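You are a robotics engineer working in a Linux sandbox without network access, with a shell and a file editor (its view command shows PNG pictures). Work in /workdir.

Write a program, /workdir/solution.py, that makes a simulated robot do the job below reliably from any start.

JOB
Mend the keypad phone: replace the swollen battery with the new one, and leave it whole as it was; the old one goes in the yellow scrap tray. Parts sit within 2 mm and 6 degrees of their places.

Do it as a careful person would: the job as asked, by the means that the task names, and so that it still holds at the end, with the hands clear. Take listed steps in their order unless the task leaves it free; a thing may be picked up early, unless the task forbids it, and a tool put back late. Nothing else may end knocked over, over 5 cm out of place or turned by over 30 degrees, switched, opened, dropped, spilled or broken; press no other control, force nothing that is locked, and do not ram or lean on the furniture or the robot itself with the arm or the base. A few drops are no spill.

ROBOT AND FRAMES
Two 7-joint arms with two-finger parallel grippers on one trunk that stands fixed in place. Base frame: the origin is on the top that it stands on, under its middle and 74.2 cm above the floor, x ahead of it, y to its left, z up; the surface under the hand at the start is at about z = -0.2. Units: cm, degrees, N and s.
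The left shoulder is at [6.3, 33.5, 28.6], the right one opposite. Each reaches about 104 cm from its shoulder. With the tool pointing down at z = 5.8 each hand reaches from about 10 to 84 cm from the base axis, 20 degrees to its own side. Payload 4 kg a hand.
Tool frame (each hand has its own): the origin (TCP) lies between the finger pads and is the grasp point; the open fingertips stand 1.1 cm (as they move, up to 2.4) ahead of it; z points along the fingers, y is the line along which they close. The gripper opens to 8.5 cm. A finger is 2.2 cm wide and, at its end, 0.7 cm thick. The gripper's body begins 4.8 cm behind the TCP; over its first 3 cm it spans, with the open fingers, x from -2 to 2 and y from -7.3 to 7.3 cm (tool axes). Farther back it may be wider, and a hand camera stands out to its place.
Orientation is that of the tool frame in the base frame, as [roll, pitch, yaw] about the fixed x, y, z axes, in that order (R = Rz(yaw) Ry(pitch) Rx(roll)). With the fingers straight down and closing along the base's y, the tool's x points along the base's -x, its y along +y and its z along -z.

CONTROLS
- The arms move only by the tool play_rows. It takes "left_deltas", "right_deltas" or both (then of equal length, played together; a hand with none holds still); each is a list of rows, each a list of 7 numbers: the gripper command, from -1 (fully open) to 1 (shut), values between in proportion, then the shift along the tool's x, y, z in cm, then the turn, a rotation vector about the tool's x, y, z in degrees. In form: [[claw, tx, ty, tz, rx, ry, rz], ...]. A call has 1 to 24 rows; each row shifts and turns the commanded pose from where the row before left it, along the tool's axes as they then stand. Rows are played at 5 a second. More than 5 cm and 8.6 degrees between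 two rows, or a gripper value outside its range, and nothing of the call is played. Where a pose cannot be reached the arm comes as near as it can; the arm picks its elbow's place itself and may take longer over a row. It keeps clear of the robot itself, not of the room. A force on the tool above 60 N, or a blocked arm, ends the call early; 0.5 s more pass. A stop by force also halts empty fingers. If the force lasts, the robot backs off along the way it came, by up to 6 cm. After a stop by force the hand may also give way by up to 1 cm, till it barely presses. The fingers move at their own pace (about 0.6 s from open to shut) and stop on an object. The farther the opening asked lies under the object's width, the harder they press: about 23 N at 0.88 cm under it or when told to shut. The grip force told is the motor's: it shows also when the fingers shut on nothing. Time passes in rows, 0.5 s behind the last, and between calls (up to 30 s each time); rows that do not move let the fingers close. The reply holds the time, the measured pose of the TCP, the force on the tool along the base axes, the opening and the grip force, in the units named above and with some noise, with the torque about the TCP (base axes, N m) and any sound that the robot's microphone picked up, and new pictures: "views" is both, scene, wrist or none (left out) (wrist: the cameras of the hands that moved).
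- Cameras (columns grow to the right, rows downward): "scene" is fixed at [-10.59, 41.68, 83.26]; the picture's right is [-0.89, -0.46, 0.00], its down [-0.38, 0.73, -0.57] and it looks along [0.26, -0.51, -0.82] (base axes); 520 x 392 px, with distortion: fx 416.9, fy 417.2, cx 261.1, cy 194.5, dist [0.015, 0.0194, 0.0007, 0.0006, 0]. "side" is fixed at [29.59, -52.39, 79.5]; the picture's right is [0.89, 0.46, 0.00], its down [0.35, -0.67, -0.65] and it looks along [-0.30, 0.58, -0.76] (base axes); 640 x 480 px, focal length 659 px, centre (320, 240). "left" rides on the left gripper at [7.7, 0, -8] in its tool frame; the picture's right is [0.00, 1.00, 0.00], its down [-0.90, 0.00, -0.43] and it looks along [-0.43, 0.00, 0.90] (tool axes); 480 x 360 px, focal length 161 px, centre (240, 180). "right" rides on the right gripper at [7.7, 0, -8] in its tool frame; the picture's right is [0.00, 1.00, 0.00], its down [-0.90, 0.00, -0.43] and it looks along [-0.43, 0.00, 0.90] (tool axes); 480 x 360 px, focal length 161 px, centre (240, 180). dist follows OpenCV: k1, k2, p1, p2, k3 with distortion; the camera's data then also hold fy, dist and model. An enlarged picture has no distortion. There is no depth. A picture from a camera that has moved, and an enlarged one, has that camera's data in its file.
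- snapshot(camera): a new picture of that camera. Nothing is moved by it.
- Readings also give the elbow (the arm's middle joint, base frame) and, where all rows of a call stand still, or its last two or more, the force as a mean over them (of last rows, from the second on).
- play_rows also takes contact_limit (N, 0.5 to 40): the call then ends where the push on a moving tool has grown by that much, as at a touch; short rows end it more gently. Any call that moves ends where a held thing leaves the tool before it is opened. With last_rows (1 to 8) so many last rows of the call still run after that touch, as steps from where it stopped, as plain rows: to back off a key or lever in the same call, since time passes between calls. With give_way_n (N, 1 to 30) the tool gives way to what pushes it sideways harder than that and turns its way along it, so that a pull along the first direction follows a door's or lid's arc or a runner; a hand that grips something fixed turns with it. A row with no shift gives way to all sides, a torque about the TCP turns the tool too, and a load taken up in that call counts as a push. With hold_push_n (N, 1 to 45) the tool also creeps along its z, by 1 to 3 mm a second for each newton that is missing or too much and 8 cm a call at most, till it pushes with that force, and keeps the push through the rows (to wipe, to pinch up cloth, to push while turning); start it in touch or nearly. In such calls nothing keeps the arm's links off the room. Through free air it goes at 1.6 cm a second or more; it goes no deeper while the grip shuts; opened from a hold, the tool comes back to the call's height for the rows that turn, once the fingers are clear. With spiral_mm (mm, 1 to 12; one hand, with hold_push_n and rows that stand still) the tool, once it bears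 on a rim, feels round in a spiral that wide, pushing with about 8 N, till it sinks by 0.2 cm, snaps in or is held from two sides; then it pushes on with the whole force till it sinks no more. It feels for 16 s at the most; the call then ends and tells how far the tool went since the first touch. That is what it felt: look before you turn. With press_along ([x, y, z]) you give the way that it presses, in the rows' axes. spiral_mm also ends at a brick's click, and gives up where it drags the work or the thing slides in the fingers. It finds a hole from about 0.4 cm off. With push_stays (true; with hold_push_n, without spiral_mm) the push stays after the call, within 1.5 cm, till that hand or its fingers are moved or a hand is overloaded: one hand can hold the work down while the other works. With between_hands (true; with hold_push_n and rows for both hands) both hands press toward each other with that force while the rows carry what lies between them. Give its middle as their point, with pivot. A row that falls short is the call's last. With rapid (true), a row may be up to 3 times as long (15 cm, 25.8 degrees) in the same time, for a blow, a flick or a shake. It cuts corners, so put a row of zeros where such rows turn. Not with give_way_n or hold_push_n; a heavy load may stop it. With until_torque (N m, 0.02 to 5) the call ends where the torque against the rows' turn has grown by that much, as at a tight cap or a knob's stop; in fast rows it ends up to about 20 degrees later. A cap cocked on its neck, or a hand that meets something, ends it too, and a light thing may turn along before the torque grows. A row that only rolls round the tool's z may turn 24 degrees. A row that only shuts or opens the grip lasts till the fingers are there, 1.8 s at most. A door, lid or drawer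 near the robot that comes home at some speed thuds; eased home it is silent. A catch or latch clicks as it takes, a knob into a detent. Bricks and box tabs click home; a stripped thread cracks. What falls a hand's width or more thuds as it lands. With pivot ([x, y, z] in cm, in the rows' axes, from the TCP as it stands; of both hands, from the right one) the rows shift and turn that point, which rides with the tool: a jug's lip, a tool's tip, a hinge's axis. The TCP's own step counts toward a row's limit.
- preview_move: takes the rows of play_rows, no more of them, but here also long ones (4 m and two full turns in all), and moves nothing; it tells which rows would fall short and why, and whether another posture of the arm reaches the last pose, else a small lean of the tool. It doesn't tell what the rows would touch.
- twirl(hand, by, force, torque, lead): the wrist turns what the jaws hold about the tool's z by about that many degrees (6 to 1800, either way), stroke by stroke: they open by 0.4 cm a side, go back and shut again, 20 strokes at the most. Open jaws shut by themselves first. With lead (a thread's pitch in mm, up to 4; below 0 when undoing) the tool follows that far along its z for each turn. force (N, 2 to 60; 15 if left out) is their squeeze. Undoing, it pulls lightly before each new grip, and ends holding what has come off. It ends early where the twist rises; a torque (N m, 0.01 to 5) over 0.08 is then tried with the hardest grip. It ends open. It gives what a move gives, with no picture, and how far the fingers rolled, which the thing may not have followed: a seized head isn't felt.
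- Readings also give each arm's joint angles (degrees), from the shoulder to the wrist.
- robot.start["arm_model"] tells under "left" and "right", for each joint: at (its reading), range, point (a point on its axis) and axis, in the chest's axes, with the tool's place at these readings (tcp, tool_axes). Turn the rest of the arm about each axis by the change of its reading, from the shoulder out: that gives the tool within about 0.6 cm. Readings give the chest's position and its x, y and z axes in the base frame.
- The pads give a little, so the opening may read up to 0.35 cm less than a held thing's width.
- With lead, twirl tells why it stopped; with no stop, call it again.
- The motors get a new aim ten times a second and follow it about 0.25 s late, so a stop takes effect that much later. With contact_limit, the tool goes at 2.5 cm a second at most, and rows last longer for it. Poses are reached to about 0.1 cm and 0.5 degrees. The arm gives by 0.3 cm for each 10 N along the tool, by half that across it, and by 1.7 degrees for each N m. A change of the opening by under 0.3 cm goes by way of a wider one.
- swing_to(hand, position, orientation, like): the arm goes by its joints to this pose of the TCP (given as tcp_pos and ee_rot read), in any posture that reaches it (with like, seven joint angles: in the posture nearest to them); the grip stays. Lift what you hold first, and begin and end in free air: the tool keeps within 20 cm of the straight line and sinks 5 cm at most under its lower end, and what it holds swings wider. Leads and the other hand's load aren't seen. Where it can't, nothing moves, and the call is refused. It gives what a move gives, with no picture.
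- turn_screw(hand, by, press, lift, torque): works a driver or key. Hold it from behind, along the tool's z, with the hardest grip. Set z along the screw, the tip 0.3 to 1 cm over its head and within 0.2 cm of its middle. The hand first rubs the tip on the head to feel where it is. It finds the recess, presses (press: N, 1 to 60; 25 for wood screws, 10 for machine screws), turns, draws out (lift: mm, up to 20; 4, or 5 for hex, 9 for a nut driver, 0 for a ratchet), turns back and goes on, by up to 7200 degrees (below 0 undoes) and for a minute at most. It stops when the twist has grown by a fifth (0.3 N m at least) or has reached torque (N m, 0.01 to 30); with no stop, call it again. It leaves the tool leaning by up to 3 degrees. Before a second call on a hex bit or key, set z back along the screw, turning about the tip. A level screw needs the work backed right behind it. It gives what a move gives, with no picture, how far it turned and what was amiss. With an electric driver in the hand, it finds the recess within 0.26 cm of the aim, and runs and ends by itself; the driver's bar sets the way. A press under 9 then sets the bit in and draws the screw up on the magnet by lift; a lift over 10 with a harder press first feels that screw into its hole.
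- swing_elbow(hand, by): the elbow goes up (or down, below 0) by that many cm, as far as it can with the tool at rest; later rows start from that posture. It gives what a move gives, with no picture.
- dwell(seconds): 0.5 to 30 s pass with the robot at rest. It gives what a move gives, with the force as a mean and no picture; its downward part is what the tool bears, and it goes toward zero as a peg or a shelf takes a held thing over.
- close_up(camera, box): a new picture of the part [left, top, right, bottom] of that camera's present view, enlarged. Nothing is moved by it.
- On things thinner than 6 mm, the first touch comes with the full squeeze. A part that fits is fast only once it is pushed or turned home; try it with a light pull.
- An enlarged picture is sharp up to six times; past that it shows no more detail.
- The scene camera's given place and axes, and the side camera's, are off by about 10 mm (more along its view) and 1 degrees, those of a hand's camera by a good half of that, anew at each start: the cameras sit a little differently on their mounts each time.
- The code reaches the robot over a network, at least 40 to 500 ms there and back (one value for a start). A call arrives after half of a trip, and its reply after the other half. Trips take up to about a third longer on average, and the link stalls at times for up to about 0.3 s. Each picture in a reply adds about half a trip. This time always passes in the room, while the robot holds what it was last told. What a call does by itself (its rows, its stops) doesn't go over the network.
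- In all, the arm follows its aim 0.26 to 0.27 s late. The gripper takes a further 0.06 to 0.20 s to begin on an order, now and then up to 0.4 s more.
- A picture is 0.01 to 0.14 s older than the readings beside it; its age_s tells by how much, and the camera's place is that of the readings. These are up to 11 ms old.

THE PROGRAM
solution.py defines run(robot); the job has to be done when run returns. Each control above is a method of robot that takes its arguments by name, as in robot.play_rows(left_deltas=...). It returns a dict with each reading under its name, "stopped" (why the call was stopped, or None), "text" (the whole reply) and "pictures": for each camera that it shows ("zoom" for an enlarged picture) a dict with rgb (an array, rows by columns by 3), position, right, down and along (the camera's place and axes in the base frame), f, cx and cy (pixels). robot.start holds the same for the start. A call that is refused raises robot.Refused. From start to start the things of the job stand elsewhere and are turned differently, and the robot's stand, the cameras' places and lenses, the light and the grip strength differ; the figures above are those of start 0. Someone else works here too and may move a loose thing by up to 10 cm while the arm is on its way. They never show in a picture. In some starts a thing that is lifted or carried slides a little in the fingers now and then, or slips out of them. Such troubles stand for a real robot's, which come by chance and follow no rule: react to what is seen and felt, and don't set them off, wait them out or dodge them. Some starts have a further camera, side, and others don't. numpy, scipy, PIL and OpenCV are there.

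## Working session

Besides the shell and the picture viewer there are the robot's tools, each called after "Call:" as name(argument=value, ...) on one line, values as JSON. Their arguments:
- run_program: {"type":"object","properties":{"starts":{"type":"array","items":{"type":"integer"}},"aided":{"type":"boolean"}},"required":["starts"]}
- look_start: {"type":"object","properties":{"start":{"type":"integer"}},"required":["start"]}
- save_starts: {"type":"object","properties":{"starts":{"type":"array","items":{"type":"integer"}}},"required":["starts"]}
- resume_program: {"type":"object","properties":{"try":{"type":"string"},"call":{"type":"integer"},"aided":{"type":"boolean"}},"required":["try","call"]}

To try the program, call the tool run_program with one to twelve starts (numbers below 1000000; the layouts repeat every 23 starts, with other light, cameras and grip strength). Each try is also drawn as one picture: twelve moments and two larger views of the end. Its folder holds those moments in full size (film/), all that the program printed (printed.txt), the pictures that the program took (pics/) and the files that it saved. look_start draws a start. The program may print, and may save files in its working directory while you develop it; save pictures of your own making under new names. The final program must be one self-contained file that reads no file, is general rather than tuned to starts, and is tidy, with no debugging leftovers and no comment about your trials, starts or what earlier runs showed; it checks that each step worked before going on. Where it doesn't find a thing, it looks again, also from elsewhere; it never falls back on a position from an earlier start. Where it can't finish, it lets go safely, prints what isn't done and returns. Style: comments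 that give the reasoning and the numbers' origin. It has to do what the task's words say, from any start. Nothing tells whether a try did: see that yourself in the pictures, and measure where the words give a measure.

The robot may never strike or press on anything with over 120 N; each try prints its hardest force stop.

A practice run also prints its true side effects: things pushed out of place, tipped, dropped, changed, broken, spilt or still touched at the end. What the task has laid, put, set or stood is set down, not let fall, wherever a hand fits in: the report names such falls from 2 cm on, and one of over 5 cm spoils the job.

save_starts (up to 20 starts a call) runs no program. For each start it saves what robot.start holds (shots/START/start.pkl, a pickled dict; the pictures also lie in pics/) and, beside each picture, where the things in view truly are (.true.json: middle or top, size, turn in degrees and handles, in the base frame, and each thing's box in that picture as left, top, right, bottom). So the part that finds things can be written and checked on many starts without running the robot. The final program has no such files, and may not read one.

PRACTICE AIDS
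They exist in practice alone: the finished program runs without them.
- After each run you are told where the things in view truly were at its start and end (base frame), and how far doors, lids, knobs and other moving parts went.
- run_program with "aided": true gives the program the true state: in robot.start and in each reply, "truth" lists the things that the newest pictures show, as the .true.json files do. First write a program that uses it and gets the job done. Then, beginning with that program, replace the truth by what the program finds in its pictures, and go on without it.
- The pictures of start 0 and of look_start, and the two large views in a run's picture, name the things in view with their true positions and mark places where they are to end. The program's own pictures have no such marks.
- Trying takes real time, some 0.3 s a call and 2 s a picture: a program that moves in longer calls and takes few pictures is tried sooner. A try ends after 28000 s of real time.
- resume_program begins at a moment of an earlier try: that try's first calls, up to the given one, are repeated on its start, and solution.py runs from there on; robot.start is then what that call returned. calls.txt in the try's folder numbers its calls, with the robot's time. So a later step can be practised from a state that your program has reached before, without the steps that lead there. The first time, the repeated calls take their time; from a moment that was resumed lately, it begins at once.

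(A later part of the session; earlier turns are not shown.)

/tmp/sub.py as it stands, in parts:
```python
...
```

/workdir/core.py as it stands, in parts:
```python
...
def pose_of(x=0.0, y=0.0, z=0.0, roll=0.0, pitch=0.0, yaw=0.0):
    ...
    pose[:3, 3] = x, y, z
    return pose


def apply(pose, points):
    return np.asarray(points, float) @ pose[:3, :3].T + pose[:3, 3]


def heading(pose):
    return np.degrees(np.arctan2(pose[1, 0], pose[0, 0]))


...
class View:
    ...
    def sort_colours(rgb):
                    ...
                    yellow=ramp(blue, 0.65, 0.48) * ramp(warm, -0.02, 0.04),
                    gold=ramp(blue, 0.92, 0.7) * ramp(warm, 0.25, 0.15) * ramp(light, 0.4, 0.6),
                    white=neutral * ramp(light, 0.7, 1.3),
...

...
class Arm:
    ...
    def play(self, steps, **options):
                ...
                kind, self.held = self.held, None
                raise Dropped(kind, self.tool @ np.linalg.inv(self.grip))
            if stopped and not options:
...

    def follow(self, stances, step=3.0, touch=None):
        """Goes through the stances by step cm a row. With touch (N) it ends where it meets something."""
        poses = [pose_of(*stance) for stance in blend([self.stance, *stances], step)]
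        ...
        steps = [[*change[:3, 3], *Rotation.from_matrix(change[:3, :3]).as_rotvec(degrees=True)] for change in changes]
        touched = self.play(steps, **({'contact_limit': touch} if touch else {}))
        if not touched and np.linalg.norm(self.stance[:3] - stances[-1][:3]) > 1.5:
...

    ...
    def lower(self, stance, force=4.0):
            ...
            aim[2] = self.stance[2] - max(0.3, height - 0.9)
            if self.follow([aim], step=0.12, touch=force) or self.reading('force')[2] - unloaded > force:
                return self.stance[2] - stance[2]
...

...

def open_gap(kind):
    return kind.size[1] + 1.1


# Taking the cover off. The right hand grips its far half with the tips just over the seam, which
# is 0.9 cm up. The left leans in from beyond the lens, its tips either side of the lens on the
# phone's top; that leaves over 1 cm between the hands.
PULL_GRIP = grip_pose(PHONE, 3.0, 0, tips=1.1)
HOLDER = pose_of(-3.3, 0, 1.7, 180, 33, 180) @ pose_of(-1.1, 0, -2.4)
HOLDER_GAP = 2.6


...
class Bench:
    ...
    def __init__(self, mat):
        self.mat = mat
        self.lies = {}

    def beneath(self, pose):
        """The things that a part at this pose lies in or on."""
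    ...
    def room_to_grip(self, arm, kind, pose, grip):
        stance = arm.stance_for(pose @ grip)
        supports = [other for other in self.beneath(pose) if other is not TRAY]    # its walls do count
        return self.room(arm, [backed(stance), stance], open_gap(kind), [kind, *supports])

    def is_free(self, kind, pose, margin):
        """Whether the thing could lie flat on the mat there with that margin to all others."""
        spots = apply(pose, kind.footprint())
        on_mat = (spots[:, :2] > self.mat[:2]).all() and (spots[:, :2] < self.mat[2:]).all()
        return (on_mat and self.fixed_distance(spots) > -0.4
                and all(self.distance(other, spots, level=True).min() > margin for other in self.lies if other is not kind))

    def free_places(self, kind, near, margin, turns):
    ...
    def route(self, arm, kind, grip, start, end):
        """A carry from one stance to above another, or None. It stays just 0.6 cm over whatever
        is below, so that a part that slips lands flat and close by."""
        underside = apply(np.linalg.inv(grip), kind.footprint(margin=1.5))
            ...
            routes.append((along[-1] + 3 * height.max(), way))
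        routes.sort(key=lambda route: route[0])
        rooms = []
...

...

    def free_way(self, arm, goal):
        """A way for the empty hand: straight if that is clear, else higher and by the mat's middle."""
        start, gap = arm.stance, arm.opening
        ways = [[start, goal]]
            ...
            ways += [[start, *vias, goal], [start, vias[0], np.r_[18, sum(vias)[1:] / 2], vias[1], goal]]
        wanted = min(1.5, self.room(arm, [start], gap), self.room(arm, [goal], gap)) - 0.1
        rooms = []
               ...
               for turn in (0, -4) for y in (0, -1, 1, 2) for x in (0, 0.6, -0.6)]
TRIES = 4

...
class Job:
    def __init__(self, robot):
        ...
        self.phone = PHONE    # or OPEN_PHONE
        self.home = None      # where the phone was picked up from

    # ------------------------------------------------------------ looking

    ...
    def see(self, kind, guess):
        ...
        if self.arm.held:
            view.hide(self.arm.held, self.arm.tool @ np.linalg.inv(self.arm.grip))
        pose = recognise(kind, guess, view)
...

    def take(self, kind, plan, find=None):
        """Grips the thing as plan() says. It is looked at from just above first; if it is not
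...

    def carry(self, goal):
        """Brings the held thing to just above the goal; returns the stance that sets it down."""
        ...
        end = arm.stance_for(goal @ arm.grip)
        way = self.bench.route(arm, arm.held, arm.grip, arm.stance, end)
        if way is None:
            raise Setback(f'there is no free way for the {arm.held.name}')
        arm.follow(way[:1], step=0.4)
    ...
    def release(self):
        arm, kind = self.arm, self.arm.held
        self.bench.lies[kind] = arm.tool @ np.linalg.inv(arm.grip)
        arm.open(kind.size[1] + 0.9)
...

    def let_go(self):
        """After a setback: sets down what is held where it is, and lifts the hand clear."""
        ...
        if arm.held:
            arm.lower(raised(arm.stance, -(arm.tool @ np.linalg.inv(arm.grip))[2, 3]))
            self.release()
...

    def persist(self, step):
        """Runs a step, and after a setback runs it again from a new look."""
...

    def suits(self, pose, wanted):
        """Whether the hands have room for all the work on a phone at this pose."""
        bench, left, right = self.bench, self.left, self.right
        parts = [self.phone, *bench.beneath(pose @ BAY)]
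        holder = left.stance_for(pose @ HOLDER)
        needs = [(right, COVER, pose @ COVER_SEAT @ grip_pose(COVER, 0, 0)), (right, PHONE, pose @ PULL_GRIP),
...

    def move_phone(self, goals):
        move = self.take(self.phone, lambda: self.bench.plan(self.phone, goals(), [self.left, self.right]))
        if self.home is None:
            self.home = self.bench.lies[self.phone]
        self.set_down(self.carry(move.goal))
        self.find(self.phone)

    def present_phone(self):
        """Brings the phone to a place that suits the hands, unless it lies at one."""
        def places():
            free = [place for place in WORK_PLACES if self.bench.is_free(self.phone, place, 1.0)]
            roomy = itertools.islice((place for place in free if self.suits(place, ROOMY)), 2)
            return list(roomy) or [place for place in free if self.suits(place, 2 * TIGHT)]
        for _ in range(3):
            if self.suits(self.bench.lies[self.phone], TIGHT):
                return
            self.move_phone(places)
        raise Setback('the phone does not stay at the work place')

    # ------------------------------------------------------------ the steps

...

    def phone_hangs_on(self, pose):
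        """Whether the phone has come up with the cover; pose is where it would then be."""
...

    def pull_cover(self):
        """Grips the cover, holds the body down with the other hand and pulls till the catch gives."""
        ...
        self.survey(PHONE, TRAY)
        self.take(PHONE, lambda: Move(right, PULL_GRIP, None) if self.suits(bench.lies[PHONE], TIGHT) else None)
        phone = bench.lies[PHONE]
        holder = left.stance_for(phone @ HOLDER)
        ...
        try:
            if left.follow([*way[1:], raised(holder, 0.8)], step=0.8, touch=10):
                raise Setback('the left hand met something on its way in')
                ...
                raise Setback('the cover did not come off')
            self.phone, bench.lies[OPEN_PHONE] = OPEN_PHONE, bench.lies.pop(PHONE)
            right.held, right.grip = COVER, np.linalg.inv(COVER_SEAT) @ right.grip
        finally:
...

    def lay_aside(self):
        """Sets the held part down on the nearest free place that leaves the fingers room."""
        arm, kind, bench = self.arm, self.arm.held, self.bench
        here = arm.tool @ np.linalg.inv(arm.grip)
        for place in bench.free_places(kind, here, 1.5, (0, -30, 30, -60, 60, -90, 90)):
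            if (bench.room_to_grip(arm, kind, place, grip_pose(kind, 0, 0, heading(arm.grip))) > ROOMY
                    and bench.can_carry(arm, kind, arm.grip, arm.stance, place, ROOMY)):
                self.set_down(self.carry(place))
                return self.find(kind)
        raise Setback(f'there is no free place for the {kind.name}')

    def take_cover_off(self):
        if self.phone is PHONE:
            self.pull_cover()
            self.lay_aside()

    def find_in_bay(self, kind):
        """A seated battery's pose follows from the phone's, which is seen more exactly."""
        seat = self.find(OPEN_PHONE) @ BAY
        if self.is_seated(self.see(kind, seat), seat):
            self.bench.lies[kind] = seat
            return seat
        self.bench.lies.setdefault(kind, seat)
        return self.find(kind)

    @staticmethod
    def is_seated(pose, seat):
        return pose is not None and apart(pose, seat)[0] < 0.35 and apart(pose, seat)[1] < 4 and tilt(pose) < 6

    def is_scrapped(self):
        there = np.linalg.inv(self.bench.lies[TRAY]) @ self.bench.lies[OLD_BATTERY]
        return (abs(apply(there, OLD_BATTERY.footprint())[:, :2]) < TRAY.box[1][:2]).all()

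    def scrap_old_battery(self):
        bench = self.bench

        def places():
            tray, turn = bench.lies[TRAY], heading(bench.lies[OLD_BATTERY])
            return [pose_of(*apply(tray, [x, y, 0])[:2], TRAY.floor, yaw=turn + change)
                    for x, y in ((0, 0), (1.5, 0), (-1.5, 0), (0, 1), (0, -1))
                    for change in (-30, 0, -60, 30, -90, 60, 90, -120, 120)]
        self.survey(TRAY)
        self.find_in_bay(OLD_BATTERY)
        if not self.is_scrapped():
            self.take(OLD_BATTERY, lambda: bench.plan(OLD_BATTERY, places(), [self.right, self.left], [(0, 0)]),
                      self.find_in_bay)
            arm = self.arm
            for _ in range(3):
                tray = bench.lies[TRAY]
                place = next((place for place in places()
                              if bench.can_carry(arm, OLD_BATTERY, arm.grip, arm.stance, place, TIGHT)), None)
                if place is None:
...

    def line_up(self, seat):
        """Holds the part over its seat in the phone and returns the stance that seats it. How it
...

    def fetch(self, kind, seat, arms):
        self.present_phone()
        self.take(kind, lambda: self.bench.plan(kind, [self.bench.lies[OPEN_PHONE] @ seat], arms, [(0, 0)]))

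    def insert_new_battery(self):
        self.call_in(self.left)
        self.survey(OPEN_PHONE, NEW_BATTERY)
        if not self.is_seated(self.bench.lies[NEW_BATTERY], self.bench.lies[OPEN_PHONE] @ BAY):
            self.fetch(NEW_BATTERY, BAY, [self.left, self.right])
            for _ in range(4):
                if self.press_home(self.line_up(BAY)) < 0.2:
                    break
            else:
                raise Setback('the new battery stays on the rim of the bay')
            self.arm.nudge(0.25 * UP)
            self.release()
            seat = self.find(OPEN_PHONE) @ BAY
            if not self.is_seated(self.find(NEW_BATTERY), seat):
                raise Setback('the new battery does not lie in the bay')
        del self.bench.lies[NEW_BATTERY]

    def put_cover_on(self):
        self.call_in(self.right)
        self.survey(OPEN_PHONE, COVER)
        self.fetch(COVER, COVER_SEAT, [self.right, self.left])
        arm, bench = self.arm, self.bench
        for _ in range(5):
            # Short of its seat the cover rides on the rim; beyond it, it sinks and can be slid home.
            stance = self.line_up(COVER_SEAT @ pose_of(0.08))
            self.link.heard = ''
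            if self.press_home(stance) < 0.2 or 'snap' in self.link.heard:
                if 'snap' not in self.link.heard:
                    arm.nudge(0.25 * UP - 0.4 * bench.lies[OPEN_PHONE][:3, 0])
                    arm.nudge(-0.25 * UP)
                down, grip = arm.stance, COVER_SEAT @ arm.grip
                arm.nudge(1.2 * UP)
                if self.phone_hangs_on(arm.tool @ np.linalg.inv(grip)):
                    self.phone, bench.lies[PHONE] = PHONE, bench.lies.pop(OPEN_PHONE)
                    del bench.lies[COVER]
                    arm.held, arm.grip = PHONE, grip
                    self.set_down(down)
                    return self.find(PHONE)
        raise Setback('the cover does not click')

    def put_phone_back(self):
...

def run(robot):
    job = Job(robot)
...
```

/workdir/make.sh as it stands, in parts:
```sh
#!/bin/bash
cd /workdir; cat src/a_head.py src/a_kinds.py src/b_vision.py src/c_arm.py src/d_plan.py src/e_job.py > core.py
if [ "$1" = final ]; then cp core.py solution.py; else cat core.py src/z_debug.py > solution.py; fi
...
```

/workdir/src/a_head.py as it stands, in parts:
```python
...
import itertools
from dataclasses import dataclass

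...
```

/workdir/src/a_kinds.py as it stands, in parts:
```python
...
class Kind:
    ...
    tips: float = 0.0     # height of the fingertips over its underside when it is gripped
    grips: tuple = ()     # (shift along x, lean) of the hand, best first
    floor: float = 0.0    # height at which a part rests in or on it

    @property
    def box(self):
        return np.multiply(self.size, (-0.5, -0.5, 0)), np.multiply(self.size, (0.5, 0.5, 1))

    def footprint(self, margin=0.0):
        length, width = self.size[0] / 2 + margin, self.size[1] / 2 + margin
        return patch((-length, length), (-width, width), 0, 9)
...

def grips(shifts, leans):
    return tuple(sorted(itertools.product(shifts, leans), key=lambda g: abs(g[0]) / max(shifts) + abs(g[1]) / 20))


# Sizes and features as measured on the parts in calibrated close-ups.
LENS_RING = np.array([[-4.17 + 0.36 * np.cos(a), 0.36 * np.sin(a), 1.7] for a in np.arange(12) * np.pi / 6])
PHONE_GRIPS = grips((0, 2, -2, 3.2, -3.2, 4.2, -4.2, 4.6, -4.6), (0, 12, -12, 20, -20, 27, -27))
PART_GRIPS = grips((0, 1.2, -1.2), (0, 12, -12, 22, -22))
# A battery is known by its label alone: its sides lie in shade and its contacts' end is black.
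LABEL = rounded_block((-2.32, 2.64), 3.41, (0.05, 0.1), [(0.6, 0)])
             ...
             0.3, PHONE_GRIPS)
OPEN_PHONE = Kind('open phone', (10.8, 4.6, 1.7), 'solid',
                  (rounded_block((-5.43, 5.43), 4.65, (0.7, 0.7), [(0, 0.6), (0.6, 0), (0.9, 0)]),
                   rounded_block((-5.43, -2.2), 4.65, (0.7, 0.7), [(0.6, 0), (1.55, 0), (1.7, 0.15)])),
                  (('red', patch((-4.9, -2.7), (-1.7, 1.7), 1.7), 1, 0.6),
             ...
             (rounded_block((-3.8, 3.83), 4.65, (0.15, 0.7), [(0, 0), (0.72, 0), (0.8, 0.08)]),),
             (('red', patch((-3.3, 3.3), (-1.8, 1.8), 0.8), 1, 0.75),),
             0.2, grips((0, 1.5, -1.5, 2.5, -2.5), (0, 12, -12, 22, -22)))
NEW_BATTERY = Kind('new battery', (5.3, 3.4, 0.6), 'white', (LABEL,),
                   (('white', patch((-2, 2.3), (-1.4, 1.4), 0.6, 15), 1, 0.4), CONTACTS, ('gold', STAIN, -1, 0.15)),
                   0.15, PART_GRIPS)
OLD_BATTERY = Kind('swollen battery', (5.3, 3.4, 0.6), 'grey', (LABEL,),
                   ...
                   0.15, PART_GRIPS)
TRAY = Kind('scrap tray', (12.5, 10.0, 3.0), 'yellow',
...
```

View /tmp/m.png

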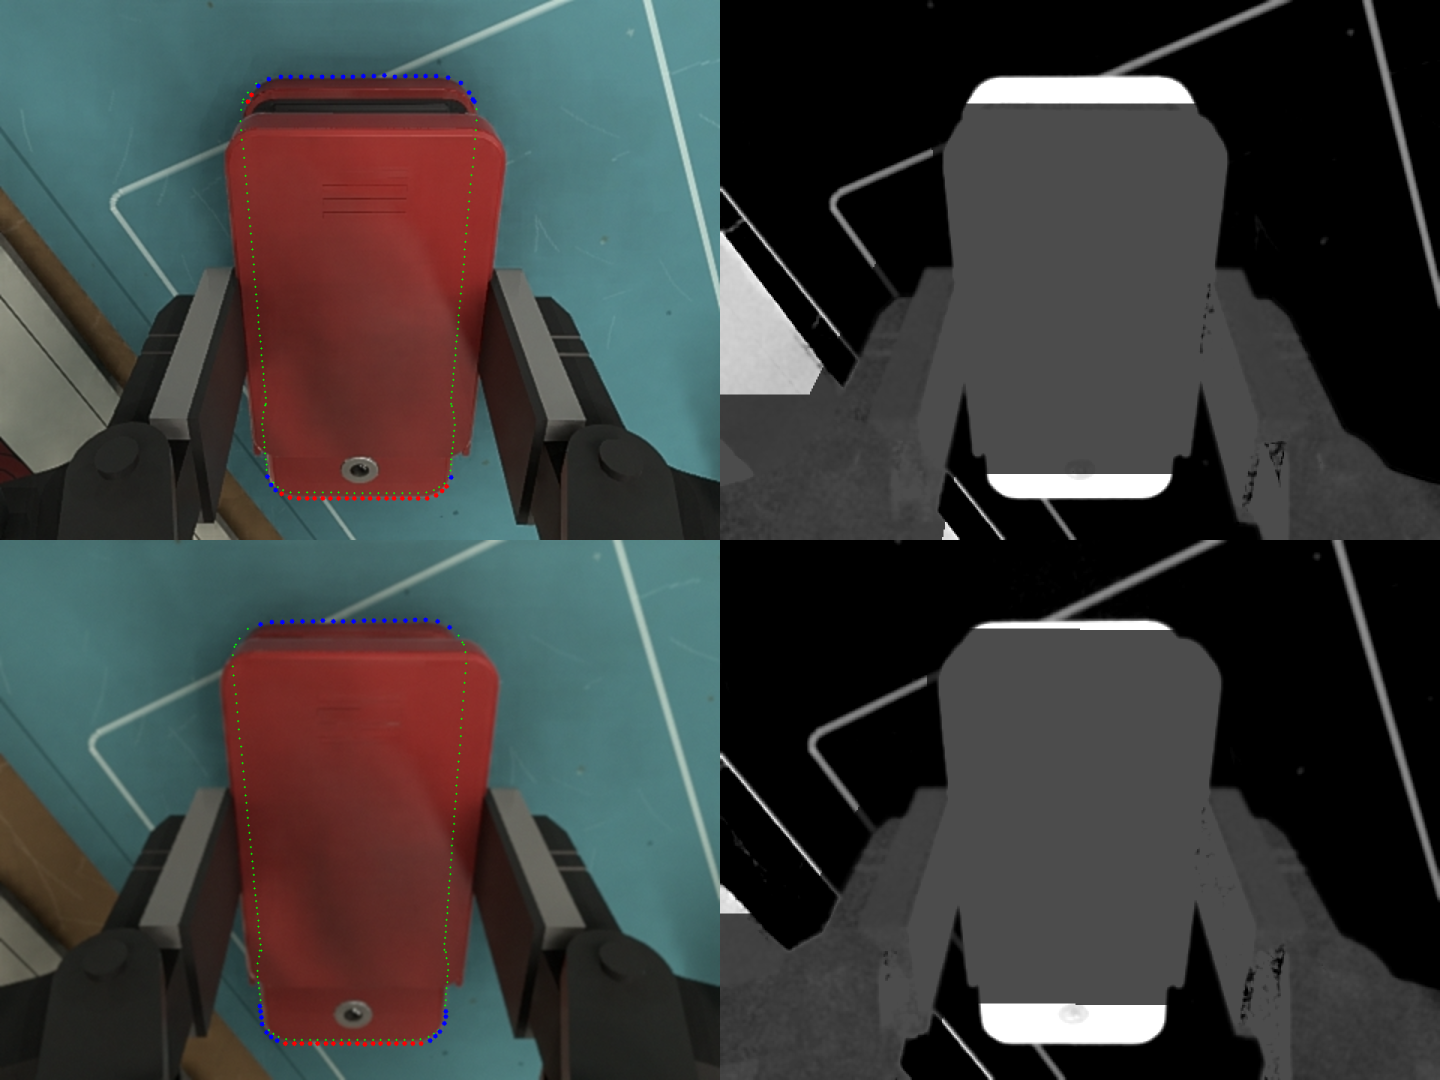

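```bash
cd /workdir; cat > /tmp/q.py <<'E'
import sys; sys.path.insert(0,'/tmp')
from show import *
import glob, dataclasses
np.set_printoptions(precision=2,suppress=True,linewidth=200)
V=[]
for r in ('030_start53','030_start55','030_start60','030_start61','030_start63','029_start49'):
    for i,s in enumerate(load(r)):
        if s['kind']=='open phone' and s['fits'] and s['fits'][-1][1] is not None and s['tool'][2,3]<12:
            v=view(s)
            if s['held']: v.hide(KINDS[s['held']],s['tool']@np.linalg.inv(s['grip']))
            V.append((v,s['fits'][-1][1],s['held']))
print(len(V))
# misses by region in the phone frame
import collections
def report(K):
    acc=collections.defaultdict(list); ms=collections.defaultdict(list); sh=collections.defaultdict(list)
    for v,p,h in V:
        q,m=fit(K,p,[v],LYING,0.5); ms[h].append(m); sh[h].append((np.linalg.inv(p)@q)[:2,3]); mk=v.edge_marks(K,q,0.3); mi=mk.misses(v,q)
        for pt,e in zip(mk.points,mi):
            reg='lens end' if pt[0]<-5.1 else 'near end' if pt[0]>5.1 else 'head side' if pt[0]<-2.15 else 'side'
            acc[(h,reg,round(pt[2],1) if reg.endswith('end') else '')].append(e)
    for k in sorted(acc,key=str):
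        if len(acc[k])>25: print('  ',k,len(acc[k]),'%.3f'%np.median(acc[k]))
    for h in ms: print(h,np.array(ms[h]),np.mean(sh[h],axis=0))
report(OPEN_PHONE)
K=dataclasses.replace(OPEN_PHONE,blocks=(OPEN_PHONE.blocks[0],rounded_block((-5.43, -2.2), 4.65, (0.7, 0.7), [(0.6, 0), (1.62, 0), (1.7, 0.05)])))
report(K)
E
python3 /tmp/q.py
```

```text
24
   ('cover', 'head side', '') 36 -0.027
   ('cover', 'lens end', np.float64(1.7)) 120 -0.075
   ('cover', 'near end', np.float64(0.6)) 122 -0.093
   ('new battery', 'head side', '') 32 0.001
   ('new battery', 'lens end', np.float64(1.7)) 112 -0.118
   ('new battery', 'near end', np.float64(0.6)) 126 -0.019
   ('new battery', 'side', '') 170 -0.025
   (None, 'head side', '') 410 -0.034
   (None, 'lens end', np.float64(1.6)) 264 -0.097
   (None, 'near end', np.float64(0.6)) 254 -0.018
   (None, 'side', '') 868 -0.039
None [0.99 0.93 0.99 0.96 0.89 0.89 0.86 0.88 1.   0.99 0.96 0.95] [-0. -0.]
new battery [0.79 0.76 0.72 0.76 0.77 0.72] [0. 0.]
cover [0.6  0.58 0.63 0.56 0.65 0.58] [ 0.01 -0.01]
   ('cover', 'head side', '') 48 -0.014
   ('cover', 'lens end', np.float64(1.7)) 120 -0.063
   ('cover', 'near end', np.float64(0.6)) 124 -0.016
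   ('new battery', 'head side', '') 46 -0.004
   ('new battery', 'lens end', np.float64(1.7)) 112 -0.043
   ('new battery', 'near end', np.float64(0.6)) 125 -0.026
   ('new battery', 'side', '') 167 -0.027
   (None, 'head side', '') 424 -0.028
   (None, 'lens end', np.float64(1.7)) 240 -0.034
   (None, 'near end', np.float64(0.6)) 254 -0.023
   (None, 'side', '') 868 -0.039
None [1. 1. 1. 1. 1. 1. 1. 1. 1. 1. 1. 1.] [-0.  0.]
new battery [1.   1.   0.92 0.99 1.04 0.99] [-0.01  0.01]
cover [1.   0.98 1.   0.68 1.   0.98] [ 0.09 -0.01]
```

```bash
cd /workdir; cat > /tmp/s.py <<'E'
import sys; sys.path.insert(0,'/tmp')
from sub import sub
sub('a_head.py',"from dataclasses import dataclass","from dataclasses import dataclass, replace")
sub('a_kinds.py',"""                  (rounded_block((-5.43, 5.43), 4.65, (0.7, 0.7), [(0, 0.6), (0.6, 0), (0.9, 0)]),
                   rounded_block((-5.43, -2.2), 4.65, (0.7, 0.7), [(0.6, 0), (1.55, 0), (1.7, 0.15)])),""",
"""                  (rounded_block((-5.46, 5.46), 4.71, (0.7, 0.7), [(0, 0.6), (0.6, 0), (0.9, 0)]),
                   rounded_block((-5.46, -2.2), 4.71, (0.7, 0.7), [(0.6, 0), (1.62, 0), (1.7, 0.03)])),""")
sub('a_kinds.py',"""OLD_BATTERY = Kind(""","""# Lifted out of the shade, the battery's plain end shows as white as its label.
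HELD_BATTERY = replace(NEW_BATTERY, blocks=(np.vstack([LABEL, [[2.6, 1.6, 0.02], [2.6, -1.6, 0.02]]]),))
OLD_BATTERY = Kind(""")
E
python3 /tmp/s.py; ./make.sh; cat /tmp/ev.py; cat > /tmp/q.py <<'E'
import sys; sys.path.insert(0,'/tmp')
from show import *
import glob
np.set_printoptions(precision=2,suppress=True,linewidth=200)
ims=[]
for r in sorted(glob.glob('/workdir/runs/030*')):
    S=load(r.split('/')[-1]); out=[]; ph=None
    for i,s in enumerate(S):
        if s['kind']=='open phone' and s['fits']: ph=s['fits'][-1][1]
        if s['kind']=='swollen battery' and s['fits'] and s['fits'][-1][1] is not None:
            v=view(s); p=s['fits'][-1][1]; px=v.project(apply(p,STAIN))[None]
            rgb=cv2.GaussianBlur(s['pic']['rgb'].astype(np.float32),(0,0),.7)
            teal = (rgb[..., 1:].min(axis=2) > 1.2 * rgb[..., 0]) & (rgb[..., 1] > 25); mat = np.median(rgb[teal], axis=0) if teal.mean() > 0.005 else np.float32([72, 111, 116])
            c=np.median(v.sample(rgb,px)[0],axis=0)/mat*[.65,1,1.05]+.02
            out.append('%.2f/%.2f/%.2f'%((c[0]-c[1])/(c[0]+c[1]),c[2]/c[1],c.mean()))
            if s['tool'][2,3]<12 and ph is not None and apart(p,ph@BAY)[0]<.5: d=np.linalg.inv(ph@BAY)@p; out.append(f'<{d[:2,3]} {heading(d):.1f}>')
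    print(r[-2:],*out)
E
python3 /tmp/q.py
```

```text
1261 core.py
# re-run recognise on logged shots, compare with truth
import sys,glob; sys.path.insert(0,'/tmp')
from show import *
np.set_printoptions(precision=2,suppress=True,linewidth=200)
N={'phone':'red keypad phone','open phone':'red keypad phone','cover':'battery cover','scrap tray':'yellow scrap tray'}
def tp(s,name):
    t=(s['truth'] or {}).get(N.get(name,name)); return None if t is None else pose_of(*t['centre'][:2],t['foot_top_z'][0],yaw=t['yaw'])
if __name__=='__main__':
  for run in sys.argv[2:]:
    for i,s in enumerate(load(run)):
        if s['kind'] in sys.argv[1].split(',') and s['held']!=s['kind'] and (t:=tp(s,s['kind'])) is not None and apart(t,s['pose'])[0]<3:
            k=KINDS[s['kind']]; v=view(s); p=recognise(k,s['pose'],v); q,m=fit(k,t,[v],LOOSE)
            print(run[-7:],i,k.name[:7],'z%.0f'%s['tool'][2,3],None if p is None else ((np.linalg.inv(t)@p)[:3,3],round(tilt(p),1),round(wrap(heading(p)-heading(t)),1)),'| free',(np.linalg.inv(t)@q)[:3,3],round(tilt(q),1),round(m,2),np.array([v.share(c,q,sp) for c,sp,_,_ in k.signs]))
53 0.10/0.64/0.84 0.05/0.85/1.27 <[-0.03 -0.04] 0.5> 0.09/0.62/0.49
54 0.09/0.65/0.85 0.05/0.85/1.34 <[-0.  0.] 0.1> 0.07/0.75/1.02 0.07/0.75/1.02 0.10/0.60/0.79 0.10/0.61/0.79 0.13/0.55/0.90
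55 0.09/0.65/0.86 0.06/0.82/1.25 <[ 0.03 -0.  ] -0.2> 0.13/0.60/1.11
56 0.09/0.64/0.85 0.07/0.78/1.08 <[-0.03 -0.02] -0.1> 0.10/0.61/0.77
57 0.09/0.64/0.82 0.06/0.80/1.17 <[-0.04  0.  ] 0.2> 0.10/0.60/0.78
58
59 0.09/0.65/0.85 0.06/0.81/1.17 <[-0.01  0.02] 0.3> 0.05/0.88/1.32 0.03/0.90/1.58 0.09/0.65/0.91
60 0.09/0.66/0.86 0.07/0.79/1.11 <[ 0.02 -0.01] 0.2> 0.11/0.51/0.42
61 0.09/0.66/0.87 0.08/0.75/1.03 <[-0.    0.08] -0.1> 0.10/0.61/0.77
62 0.09/0.64/0.85 0.06/0.81/1.22 <[-0. -0.] 0.1> 0.10/0.59/0.79
63 0.09/0.66/0.86 0.07/0.80/1.11 <[0.04 0.02] -0.5> 0.13/0.56/1.07
74 0.10/0.64/0.83 0.06/0.80/1.17 <[ 0.01 -0.  ] -0.0> 0.10/0.62/0.73 0.10/0.62/0.72 0.09/0.66/0.86 0.06/0.86/1.25
```

```bash
cd /workdir; cat > /tmp/q.py <<'E'
import sys; sys.path.insert(0,'/tmp')
from show import *
import glob
np.set_printoptions(precision=2,suppress=True,linewidth=200)
for r in sorted(glob.glob('/workdir/runs/030*')):
    S=load(r.split('/')[-1]); out=[]; ph=None
    for i,s in enumerate(S):
        if s['kind'] in('new battery','swollen battery') and s['fits'] and s['fits'][-1][1] is not None and not s['held']:
            v=view(s); p=s['fits'][-1][1]
            rgb=cv2.GaussianBlur(s['pic']['rgb'].astype(np.float32),(0,0),.7)
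            teal = (rgb[..., 1:].min(axis=2) > 1.2 * rgb[..., 0]) & (rgb[..., 1] > 25); mat = np.median(rgb[teal], axis=0) if teal.mean() > 0.005 else np.float32([72, 111, 116])
            px=v.project(apply(p if s['kind'][0]=='n' else p@pose_of(yaw=180),STAIN))[None]
            c=np.median(v.sample(rgb,px)[0],axis=0)/mat*[.65,1,1.05]+.02
            out.append(s['kind'][0]+'%.2f/%.2f'%(c[2]/c[1],c.mean()))
    print(r[-2:],*out)
E
python3 /tmp/q.py
```

```text
53 n0.95/1.85 s0.98/0.97 s0.97/0.91 s0.97/1.16 n0.95/1.84 n0.95/1.89 n0.95/1.84
54 n0.95/1.96 s0.98/0.98 s0.97/0.94 s0.98/1.02 s0.98/1.03 s0.97/0.92 s0.97/0.91 s0.97/1.40 n0.95/1.92 n0.95/1.85 n0.95/1.89
55 n0.95/1.88 s0.98/0.98 s0.97/0.90 s0.97/1.71 n0.95/1.88 n0.95/1.84 n0.95/1.88
56 n0.95/1.86 s0.98/0.98 s0.97/0.92 s0.98/1.17 n0.95/1.88 n0.95/1.95 n0.95/1.90
57 n0.95/1.88 s0.98/0.96 s0.97/0.93 s0.97/1.35 n0.95/1.89 n0.95/1.77 n0.95/1.82
58 n0.95/1.90
59 n0.95/1.85 s0.98/0.99 s0.97/0.92 s0.98/0.96 s0.98/1.03 s1.00/1.49 n0.96/1.86 n0.95/1.86 n0.95/1.91
60 n0.95/1.95 s0.99/1.00 s0.97/0.89 s0.97/1.12 n0.94/1.96 n0.94/2.00 n0.94/1.97
61 n0.95/1.88 s0.98/0.97 s0.97/0.86 s0.98/1.12 n0.95/1.86 n0.95/1.89 n0.95/1.91
62 n0.95/1.92 s0.98/0.98 s0.97/0.91 s0.97/1.20 n0.95/1.89 n0.95/1.96 n0.95/1.89
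63 n0.95/1.92 s0.98/0.97 s0.97/0.86 s1.00/1.74 n0.95/1.91 n0.95/1.92 n0.95/1.90
74 n0.95/1.89 s0.98/0.98 s0.97/0.90 s0.98/1.37 s0.98/1.37 s0.98/1.19 s0.99/0.95
```

```bash
cd /workdir; cat > /tmp/s.py <<'E'
import sys; sys.path.insert(0,'/tmp')
from sub import sub
# kinds
sub('a_kinds.py',"""    grips: tuple = ()     # (shift along x, lean) of the hand, best first
""","""    grips: tuple = ((0, 0),)    # (shift along x, lean) of the hand, best first
""")
sub('a_kinds.py',"""def grips(shifts, leans):
    return tuple(sorted(itertools.product(shifts, leans), key=lambda g: abs(g[0]) / max(shifts) + abs(g[1]) / 20))


""","")
sub('a_kinds.py',"""PHONE_GRIPS = grips((0, 2, -2, 3.2, -3.2, 4.2, -4.2, 4.6, -4.6), (0, 12, -12, 20, -20, 27, -27))
PART_GRIPS = grips((0, 1.2, -1.2), (0, 12, -12, 22, -22))
""","""# Close to the trunk the phone has to be taken by one end, with the hand leaning away.
PHONE_GRIPS = sorted(itertools.product((0, 2, -2, 3.2, -3.2, 4.2, -4.2, 4.6, -4.6), (0, 12, -12, 20, -20, 27, -27)),
                     key=lambda grip: abs(grip[0]) / 4.6 + abs(grip[1]) / 20)
""")
sub('a_kinds.py',"""1, 0.75),),
             0.2, grips((0, 1.5, -1.5, 2.5, -2.5), (0, 12, -12, 22, -22)))""","""1, 0.75),), 0.2)""")
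sub('a_kinds.py',"""('gold', STAIN, -1, 0.15)),
                   0.15, PART_GRIPS)""","""('gold', STAIN, -1, 0.15)),
                   0.15)""")
sub('a_kinds.py',"""('gold', STAIN, 1, 0.15)),
                   0.15, PART_GRIPS)""","""('gold', STAIN, 1, 0.15)), 0.15)""")
sub('b_vision.py',"gold=ramp(blue, 0.92, 0.7) * ramp(warm, 0.25, 0.15) * ramp(light, 0.4, 0.6)","gold=ramp(blue, 0.94, 0.8) * ramp(warm, 0.25, 0.15) * ramp(light, 0.3, 0.45)")
# arm
sub('c_arm.py','''    def follow(self, stances, step=3.0, touch=None):
        """Goes through the stances by step cm a row. With touch (N) it ends where it meets something."""''','''    def follow(self, stances, step=3.0, **options):
        """Goes through the stances by step cm a row; True if that ended at a touch."""''')
sub('c_arm.py',"self.play(steps, **({'contact_limit': touch} if touch else {}))","self.play(steps, **options)")
sub('c_arm.py',"step=0.12, touch=force)","step=0.12, contact_limit=force)")
# plan
sub('d_plan.py','''def open_gap(kind):''','''def touch_pose(shift, height, lean, turn):
    """The tool in a thing's frame when the lower edge of its nearly closed fingertips rests on the thing."""
    return pose_of(shift, 0, height, 180, lean, turn) @ pose_of(-1.1 * np.sign(lean), 0, -finger_reach(0))


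def open_gap(kind):''')
sub('d_plan.py','''# is 0.9 cm up. The left leans in from beyond the lens, its tips either side of the lens on the
# phone's top; that leaves over 1 cm between the hands.''','''# is 0.9 cm up. The left leans in from beyond the lens and sets its tips on the phone's top between
# lens and seam; that leaves over 1 cm between the hands.''')
sub('d_plan.py',"""HOLDER = pose_of(-3.3, 0, 1.7, 180, 33, 180) @ pose_of(-1.1, 0, -2.4)
HOLDER_GAP = 2.6
""","""HOLDER = touch_pose(-3.3, PHONE.size[2], 33, 180)
HOLDER_GAP, DRAG_GAP = 2.6, 1.0
""")
sub('d_plan.py',"""        self.lies = {}
""","""        self.lies = {}
        self.tried = []    # the stances of the grips tried since one last held
""")
sub('d_plan.py',"""        supports = [other for other in self.beneath(pose) if other is not TRAY]    # its walls do count
        return self.room(arm, [backed(stance), stance], open_gap(kind), [kind, *supports])

    def is_free(self, kind, pose, margin):
        \"\"\"Whether the thing could lie flat on the mat there with that margin to all others.\"\"\"
        spots = apply(pose, kind.footprint())
        on_mat = (spots[:, :2] > self.mat[:2]).all() and (spots[:, :2] < self.mat[2:]).all()
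        return (on_mat and self.fixed_distance(spots) > -0.4
                and all(self.distance(other, spots, level=True).min() > margin for other in self.lies if other is not kind))
""","""        if sum((abs(stance - tried) < [1, 1, 1, 6, 6, 6]).all() for tried in self.tried) >= 2:
            return -1.0
        supports = [other for other in self.beneath(pose) if other is not TRAY]    # its walls do count
        return self.room(arm, [backed(stance), stance], open_gap(kind), [kind, *supports])

    def gaps(self, kind, pose):
        \"\"\"How far the thing would lie from trunk and leaflet, and from each of the other things.\"\"\"
        spots = apply(pose, kind.footprint())
        return np.array([self.fixed_distance(spots),
                         *[self.distance(other, spots, level=True).min() for other in self.lies if other is not kind]])

    def is_free(self, kind, pose, margin):
        \"\"\"Whether the thing could lie flat on the mat there with that margin to the other things.\"\"\"
        if box_distance(apply(pose, kind.footprint())[:, :2], self.mat[:2], self.mat[2:]).max() > 0:
            return False
        fixed, *loose = self.gaps(kind, pose)
        return fixed > -0.4 and min(loose, default=np.inf) > margin
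""")
s=open('/workdir/src/d_plan.py').read()
a=s.index("        routes.sort(key=lambda route: route[0])"); b=s.index("    def free_way(")
s=s[:a]+'''        return self.roomiest(arm, [way for _, way in sorted(routes, key=lambda route: route[0])], ROOMY,
                             kind.size[1], self.lies)

    def roomiest(self, arm, ways, wanted, gap, but=()):
        """The first of the ways with the room wanted, or as much as at its ends, else the one with
        most. Returns it and its room."""
        rooms = []
        for way in ways:
            rooms.append(self.room(arm, way, gap, but))
            if rooms[-1] > min(wanted, self.room(arm, way[:1], gap, but), self.room(arm, way[-1:], gap, but)) - 0.05:
                return way, rooms[-1]
        return ways[np.argmax(rooms)], max(rooms)

    def can_carry(self, arm, kind, grip, start, goal, wanted):
        return (self.room_to_grip(arm, kind, goal, grip) > wanted
                and self.route(arm, kind, grip, start, arm.stance_for(goal @ grip))[1] > TIGHT)

    def plan(self, kind, goals, arms):
        """The first grip and goal for which a hand has room at both ends and between, or None."""
        pose = self.lies[kind]
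        for wanted, (shift, lean), arm, turn in itertools.product((ROOMY, TIGHT), kind.grips, arms, (0, 180)):
            grip = grip_pose(kind, shift, lean, turn)
            if self.room_to_grip(arm, kind, pose, grip) > wanted:
                for goal in goals:
                    if self.can_carry(arm, kind, grip, arm.stance_for(pose @ grip), goal, wanted):
                        return Move(arm, grip, goal)
        return None

    def spare_place(self, arm):
        """The nearest free place for what the arm holds where it can also take it up again, or None."""
        kind, again = arm.held, grip_pose(arm.held, 0, 0, heading(arm.grip))
        for wanted in (ROOMY, TIGHT):
            for place in self.free_places(kind, arm.held_pose, 1.5, range(-180, 180, 30)):
                if (self.room_to_grip(arm, kind, place, again) > wanted
                        and self.can_carry(arm, kind, arm.grip, arm.stance, place, wanted)):
                    return place
        return None

    def plan_drag(self, kind, arms):
        """How fingertips set on top of a thing can draw it to a place where the fingers fit round
        it, without bringing it up against anything on the way; or None."""
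        pose = pose_of(*self.lies[kind][:3, 3], yaw=heading(self.lies[kind]))
        least = np.minimum(self.gaps(kind, pose), 0.5) - 0.3

        def helps(goal):
            return (2.5 < apart(goal, pose)[0] < 12
                    and all((self.gaps(kind, between) > least).all() for between in np.linspace(pose, goal, 12))
                    and any(self.room_to_grip(arm, kind, goal, grip_pose(kind, 0, 0, turn)) > 2 * ROOMY
                            for arm in arms for turn in (0, 180)))
        quarter = kind.size[0] / 4
        for goal in itertools.islice(filter(helps, self.free_places(kind, pose, 2.0, [0])), 0, 12, 3):
            for shift, lean, arm, turn in itertools.product((0, quarter, -quarter), (0, 20, -20, 35, -35), arms,
                                                            range(0, 360, 30)):
                touch = touch_pose(shift, kind.size[2], lean, turn)
                start, end = arm.stance_for(pose @ touch), arm.stance_for(goal @ touch)
                if self.room(arm, [backed(start), start, end, backed(end)], DRAG_GAP, self.beneath(pose)) > 2 * TIGHT:
                    return Move(arm, touch, goal)
        return None

'''+s[b:]
a=s.index("        wanted = min(1.5, self.room(arm, [start], gap)")
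s=s[:a]+'''        way, room = self.roomiest(arm, ways, 1.5, arm.opening)
        if room < min(0, self.room(arm, [start], arm.opening)) - 0.1:
            raise Setback(f'there is no free way for the {arm.name} hand')
        return way[1:]


'''
s=s.replace("start, gap = arm.stance, arm.opening","start = arm.stance")
s=s.replace('''"""A carry from one stance to above another, or None. It stays just 0.6 cm over whatever
        is below, so that a part that slips lands flat and close by."""''','''"""A carry from one stance to above another, and the hand's room on it. It stays just 0.6 cm
        over whatever is below, so that a part would not fall far."""''')
open('/workdir/src/d_plan.py','w').write(s)
sub('c_arm.py','''    @property
    def stance(self):''','''    @property
    def held_pose(self):
        return self.tool @ np.linalg.inv(self.grip)

    @property
    def stance(self):''')
sub('c_arm.py',"raise Dropped(kind, self.tool @ np.linalg.inv(self.grip))","raise Dropped(kind, self.held_pose)")
E
python3 /tmp/s.py
python3 - <<'E'
s=open('/workdir/src/e_job.py').read()
def rep(a,b,cnt=1):
    global s
    assert s.count(a)>=1,a
    s=s.replace(a,b)
def cut(a,b,new):
    global s
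    i=s.index(a); j=s.index(b,i); s=s[:i]+new+s[j:]
rep("TRIES = 4","TRIES = 6")
rep("""        self.home = None      # where the phone was picked up from
""","""        self.home = None      # where the phone was picked up from
        self.mended = False
""")
rep("self.arm.tool @ np.linalg.inv(self.arm.grip)","self.arm.held_pose")
rep("(arm.tool @ np.linalg.inv(arm.grip))[2, 3]","arm.held_pose[2, 3]")
rep("arm.tool @ np.linalg.inv(arm.grip)","arm.held_pose")
rep("""                return pose
        raise Setback(f'the {kind.name} is not to be seen')
""","""                return pose
        if kind is self.phone and kind in self.bench.lies:
            # It may be open after all, or the cover may have come to lie on it again.
            self.note_phone(OPEN_PHONE if kind is PHONE else PHONE)
        raise Setback(f'the {kind.name} is not to be seen')

    def note_phone(self, kind):
        self.phone, self.bench.lies[kind] = kind, self.bench.lies.pop(self.phone)
        self.bench.lies.pop(COVER, None)
""")
cut("    def take(self, kind, plan","    def carry(",'''    def grasp(self, kind, arm, grip):
        """Looks at the thing from just above and grips it; False if it is not where it was seen before."""
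        expected = self.bench.lies[kind]
        stance = arm.stance_for(expected @ grip)
        self.bench.tried.append(stance)
        self.call_in(arm)
        arm.open(open_gap(kind))
        self.travel(backed(stance))
        pose = self.find(kind)
        shift, turn = apart(pose, expected)
        if shift > 0.6 or turn > 4 or abs(arm.stance - backed(stance))[:3].max() > 1:
            return False
        stance = arm.stance_for(pose @ grip, arm.reading('joint angles')[6])
        clear = backed(stance, kind.size[2] + 0.6)
        if arm.follow([backed(stance, APPROACH - 1), clear], step=0.5, contact_limit=6):
            raise Setback(f'the fingers met something over the {kind.name}')
        arm.settle(clear, 0.12)
        if not arm.follow([stance], step=0.15, contact_limit=4):
            arm.settle(stance, 0.1)
        elif arm.stance[2] - stance[2] > 0.3:
            raise Setback(f'the fingers met something beside the {kind.name}')
        else:
            arm.nudge(0.15 * UP)
        arm.close_on(kind, np.linalg.inv(pose) @ arm.tool)
        self.bench.tried.clear()
        return True

    def drag(self, kind):
        """Draws a thing out of a tight spot; the pads hold on it better than the mat does."""
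        move = self.bench.plan_drag(kind, [self.left, self.right])
        if move is None:
            raise Setback(f'no hand has room to move the {kind.name}')
        arm, pose = move.arm, self.bench.lies[kind]
        start = arm.stance_for(pose_of(*pose[:3, 3], yaw=heading(pose)) @ move.grip)
        self.call_in(arm)
        arm.open(DRAG_GAP)
        self.travel(backed(start))
        if arm.follow([raised(start, 1.2)], step=0.5, contact_limit=4) or arm.lower(start, force=3) > -np.inf:
            shift = np.r_[(move.goal - pose)[:2, 3], 0, 0, 0, 0]
            arm.follow([arm.stance + shift], step=0.3, hold_push_n=5, press_along=(-UP @ arm.tool[:3, :3]).tolist())
            self.bench.lies[kind] = move.goal
        arm.follow([backed(arm.stance)], step=1.0)
        arm.open(8.5 if self.bench.room(arm, [arm.stance], 8.5) > ROOMY else DRAG_GAP)
        self.survey(kind)

    def take(self, kind, goals, arms):
        """Grips the thing so that it can be brought to one of the goals(), and returns that one."""
        for _ in range(6):
            move = self.bench.plan(kind, goals(), arms)
            if move is None:
                self.drag(kind)
            elif self.grasp(kind, move.arm, move.grip):
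                return move.goal
        raise Setback(f'the {kind.name} could not be taken up')

''')
rep("""        way = self.bench.route(arm, arm.held, arm.grip, arm.stance, end)
        if way is None:
""","""        way, room = self.bench.route(arm, arm.held, arm.grip, arm.stance, end)
        if room < -0.2:
""")
cut("    def let_go(","    def persist(",'''    def lay_aside(self):
        place = self.bench.spare_place(self.arm)
        if place is None:
            raise Setback(f'there is no free place for the {self.arm.held.name}')
        self.set_down(self.carry(place))

    def let_go(self):
        """After a setback: lays down what is held, on a free place if it can, and lifts the hand clear."""
        arm = self.arm
        if arm is None:
            return
        if arm.held:
            try:
                self.lay_aside()
            except Setback:
                if not arm.held:
                    raise
                arm.lower(raised(arm.stance, -arm.held_pose[2, 3]))
                self.release()
        elif arm.stance[2] < 8:
            arm.open(max(arm.opening, min(arm.reading('finger_gap') + 1.9, 8.5)))
            arm.follow([backed(arm.stance)], step=1.0)

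''')
rep('''    def suits(self, pose, wanted):
        """Whether the hands have room for all the work on a phone at this pose."""
        bench, left, right = self.bench, self.left, self.right
        parts = [self.phone, *bench.beneath(pose @ BAY)]
''','''    def suits(self, pose, wanted, but=()):
        """Whether the hands have room for all the work on a phone at this pose."""
        bench, left, right = self.bench, self.left, self.right
        parts = [self.phone, *but]
''')
cut("    def move_phone(","    # ------------------------------------------------------------ the steps",'''    def move_phone(self, goals):
        if not goals:
            raise Setback('there is no free place for the phone')
        goal = self.take(self.phone, lambda: goals, [self.left, self.right])
        if self.home is None:
            self.home = self.bench.lies[self.phone]
        self.set_down(self.carry(goal))
        self.find(self.phone)

    def present_phone(self, but=()):
        """Brings the phone to a place that suits the hands, unless it lies at one."""
        if not self.suits(self.bench.lies[self.phone], TIGHT, but):
            free = [place for place in WORK_PLACES if self.bench.is_free(self.phone, place, 1.0)]
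            roomy = itertools.islice((place for place in free if self.suits(place, ROOMY)), 2)
            self.move_phone(list(roomy) or [place for place in free if self.suits(place, 2 * TIGHT)])

''')
cut("    def phone_hangs_on(","    def pull_cover(","")
rep("""        self.take(PHONE, lambda: Move(right, PULL_GRIP, None) if self.suits(bench.lies[PHONE], TIGHT) else None)
""","""        if not (self.suits(bench.lies[PHONE], TIGHT) and self.grasp(PHONE, right, PULL_GRIP)):
            raise Setback('the phone no longer lies at the work place')
""")
rep("step=0.8, touch=10)","step=0.8, contact_limit=10)")
rep("            self.phone, bench.lies[OPEN_PHONE] = OPEN_PHONE, bench.lies.pop(PHONE)\n","            self.note_phone(OPEN_PHONE)\n")
cut('''    def lay_aside(self):
        """Sets the held''',"    def line_up(",'''    def take_cover_off(self):
        if self.phone is PHONE:
            self.pull_cover()
            self.lay_aside()
            self.find(COVER)

    def is_scrapped(self):
        """Whichever way it lies, the battery turns a tenth or more of the tray's floor grey."""
        self.survey(TRAY)
        tray = self.bench.lies[TRAY]
        return self.arm.look(TRAY, tray).share('grey', tray, patch((-5.2, 5.2), (-4, 4), 1.0, 25)) > 0.05

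    def scrap_old_battery(self):
        bench = self.bench

        def places():
            tray, turn = bench.lies[TRAY], heading(bench.lies[OLD_BATTERY])
            return [pose_of(*apply(tray, [x, y, 0])[:2], TRAY.floor, yaw=turn + change)
                    for x, y in ((0, 0), (1.5, 0), (-1.5, 0), (0, 1), (0, -1))
                    for change in (-30, 0, -60, 30, -90, 60, 90, -120, 120)]
        self.take_cover_off()
        self.call_in(self.right)
        if not self.is_scrapped():
            bench.lies.setdefault(OLD_BATTERY, self.find(OPEN_PHONE) @ BAY)
            self.find(OLD_BATTERY)
            place, tray = self.take(OLD_BATTERY, places, [self.right, self.left]), bench.lies[TRAY]
            stance = self.carry(place)
            if self.see(TRAY, tray) is None or apart(bench.lies[TRAY], tray)[0] > 1:
                raise Setback('the tray is not where it was')
            self.set_down(stance)
            if not self.is_scrapped():
                raise Setback('the swollen battery is not in the tray')
        bench.lies.pop(OLD_BATTERY, None)

    def fetch(self, kind, seat, arms):
        """Takes up a part for the open phone."""
        self.take_cover_off()
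        self.call_in(arms[0])
        self.survey(OPEN_PHONE, kind)
        self.present_phone(but=[kind])
        self.take(kind, lambda: [self.bench.lies[OPEN_PHONE] @ seat], arms)

''')
rep("""        part = arm.held_pose
        part, match = fit(kind, part, [arm.look(kind, part, margin=1.5)], GRIPPED, reach=1.0)
""","""        view = arm.look(kind, arm.held_pose, margin=1.5)
        part, match = fit(HELD_BATTERY if kind is NEW_BATTERY else kind, arm.held_pose, [view], GRIPPED, reach=1.0)
""")
cut('''    def fetch(self, kind, seat, arms):
        self.present_phone()''',"def run(robot)",'''    def insert_new_battery(self):
        self.fetch(NEW_BATTERY, BAY, [self.left, self.right])
        if not any(self.press_home(self.line_up(BAY @ pose_of(along))) < 0.18 for along in (0, 0.12, -0.12)):
            raise Setback('the new battery stays on the rim of the bay')
        self.arm.nudge(0.25 * UP)
        self.release()
        seat = self.find(OPEN_PHONE) @ BAY
        shift, turn = apart(self.find(NEW_BATTERY), seat)
        if shift > 0.3 or turn > 4 or tilt(self.bench.lies[NEW_BATTERY]) > 6:
            raise Setback('the new battery does not lie in the bay')
        del self.bench.lies[NEW_BATTERY]

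    def phone_hangs_on(self):
        """Lifts the cover a little. If the catch has taken, the whole phone's outline comes along;
        the cover alone gives two thirds of it."""
        self.arm.nudge(1.6 * UP)
        pose = self.arm.held_pose @ np.linalg.inv(COVER_SEAT)
        return fit(PHONE, pose, [self.arm.look(PHONE, pose, margin=1.5)], (0.2, 0.2, 0.1, 1, 1, 1), reach=0.4)[1] > 0.82

    def put_cover_on(self):
        if self.mended:
            return
        self.fetch(COVER, COVER_SEAT, [self.right, self.left])
        arm = self.arm
        # Short of its seat the cover rides on the rim; beyond it, it sinks and can be slid home.
        for along in (0.05, 0.15, 0.25):
            stance = self.line_up(COVER_SEAT @ pose_of(along))
            self.link.heard = ''
            if self.press_home(stance) > 0.2 and 'snap' not in self.link.heard:
                continue
            if 'snap' not in self.link.heard:
                arm.nudge(0.25 * UP - 0.4 * self.bench.lies[OPEN_PHONE][:3, 0])
                arm.nudge(-0.25 * UP)
            down = arm.stance
            if self.phone_hangs_on():
                self.mended = True
                self.note_phone(PHONE)
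                arm.held, arm.grip = PHONE, COVER_SEAT @ arm.grip
                return self.set_down(down)
        raise Setback('the cover does not click')

    def put_phone_back(self):
        self.survey(PHONE, TRAY)
        if self.home is not None:
            self.move_phone([self.home])
            if apart(self.bench.lies[PHONE], self.home)[0] > 1.5:
                raise Setback('the phone is not back at its place')


''')
open('/workdir/src/e_job.py','w').write(s)
z=open('/workdir/src/z_debug.py').read()
z=z.replace("_wrap(Arm, 'lower');","_wrap(Bench, 'plan_drag', lambda m: m and (m.arm.name, _p(m.grip), _p(m.goal))); _wrap(Bench, 'spare_place', _p); _wrap(Job, 'is_scrapped')\n_wrap(Arm, 'lower');")
open('/workdir/src/z_debug.py','w').write(z)
E
./make.sh; python3 -m pyflakes core.py 2>&1 | head
```

```text
1309 core.py
python3.13: No module named pyflakes
```

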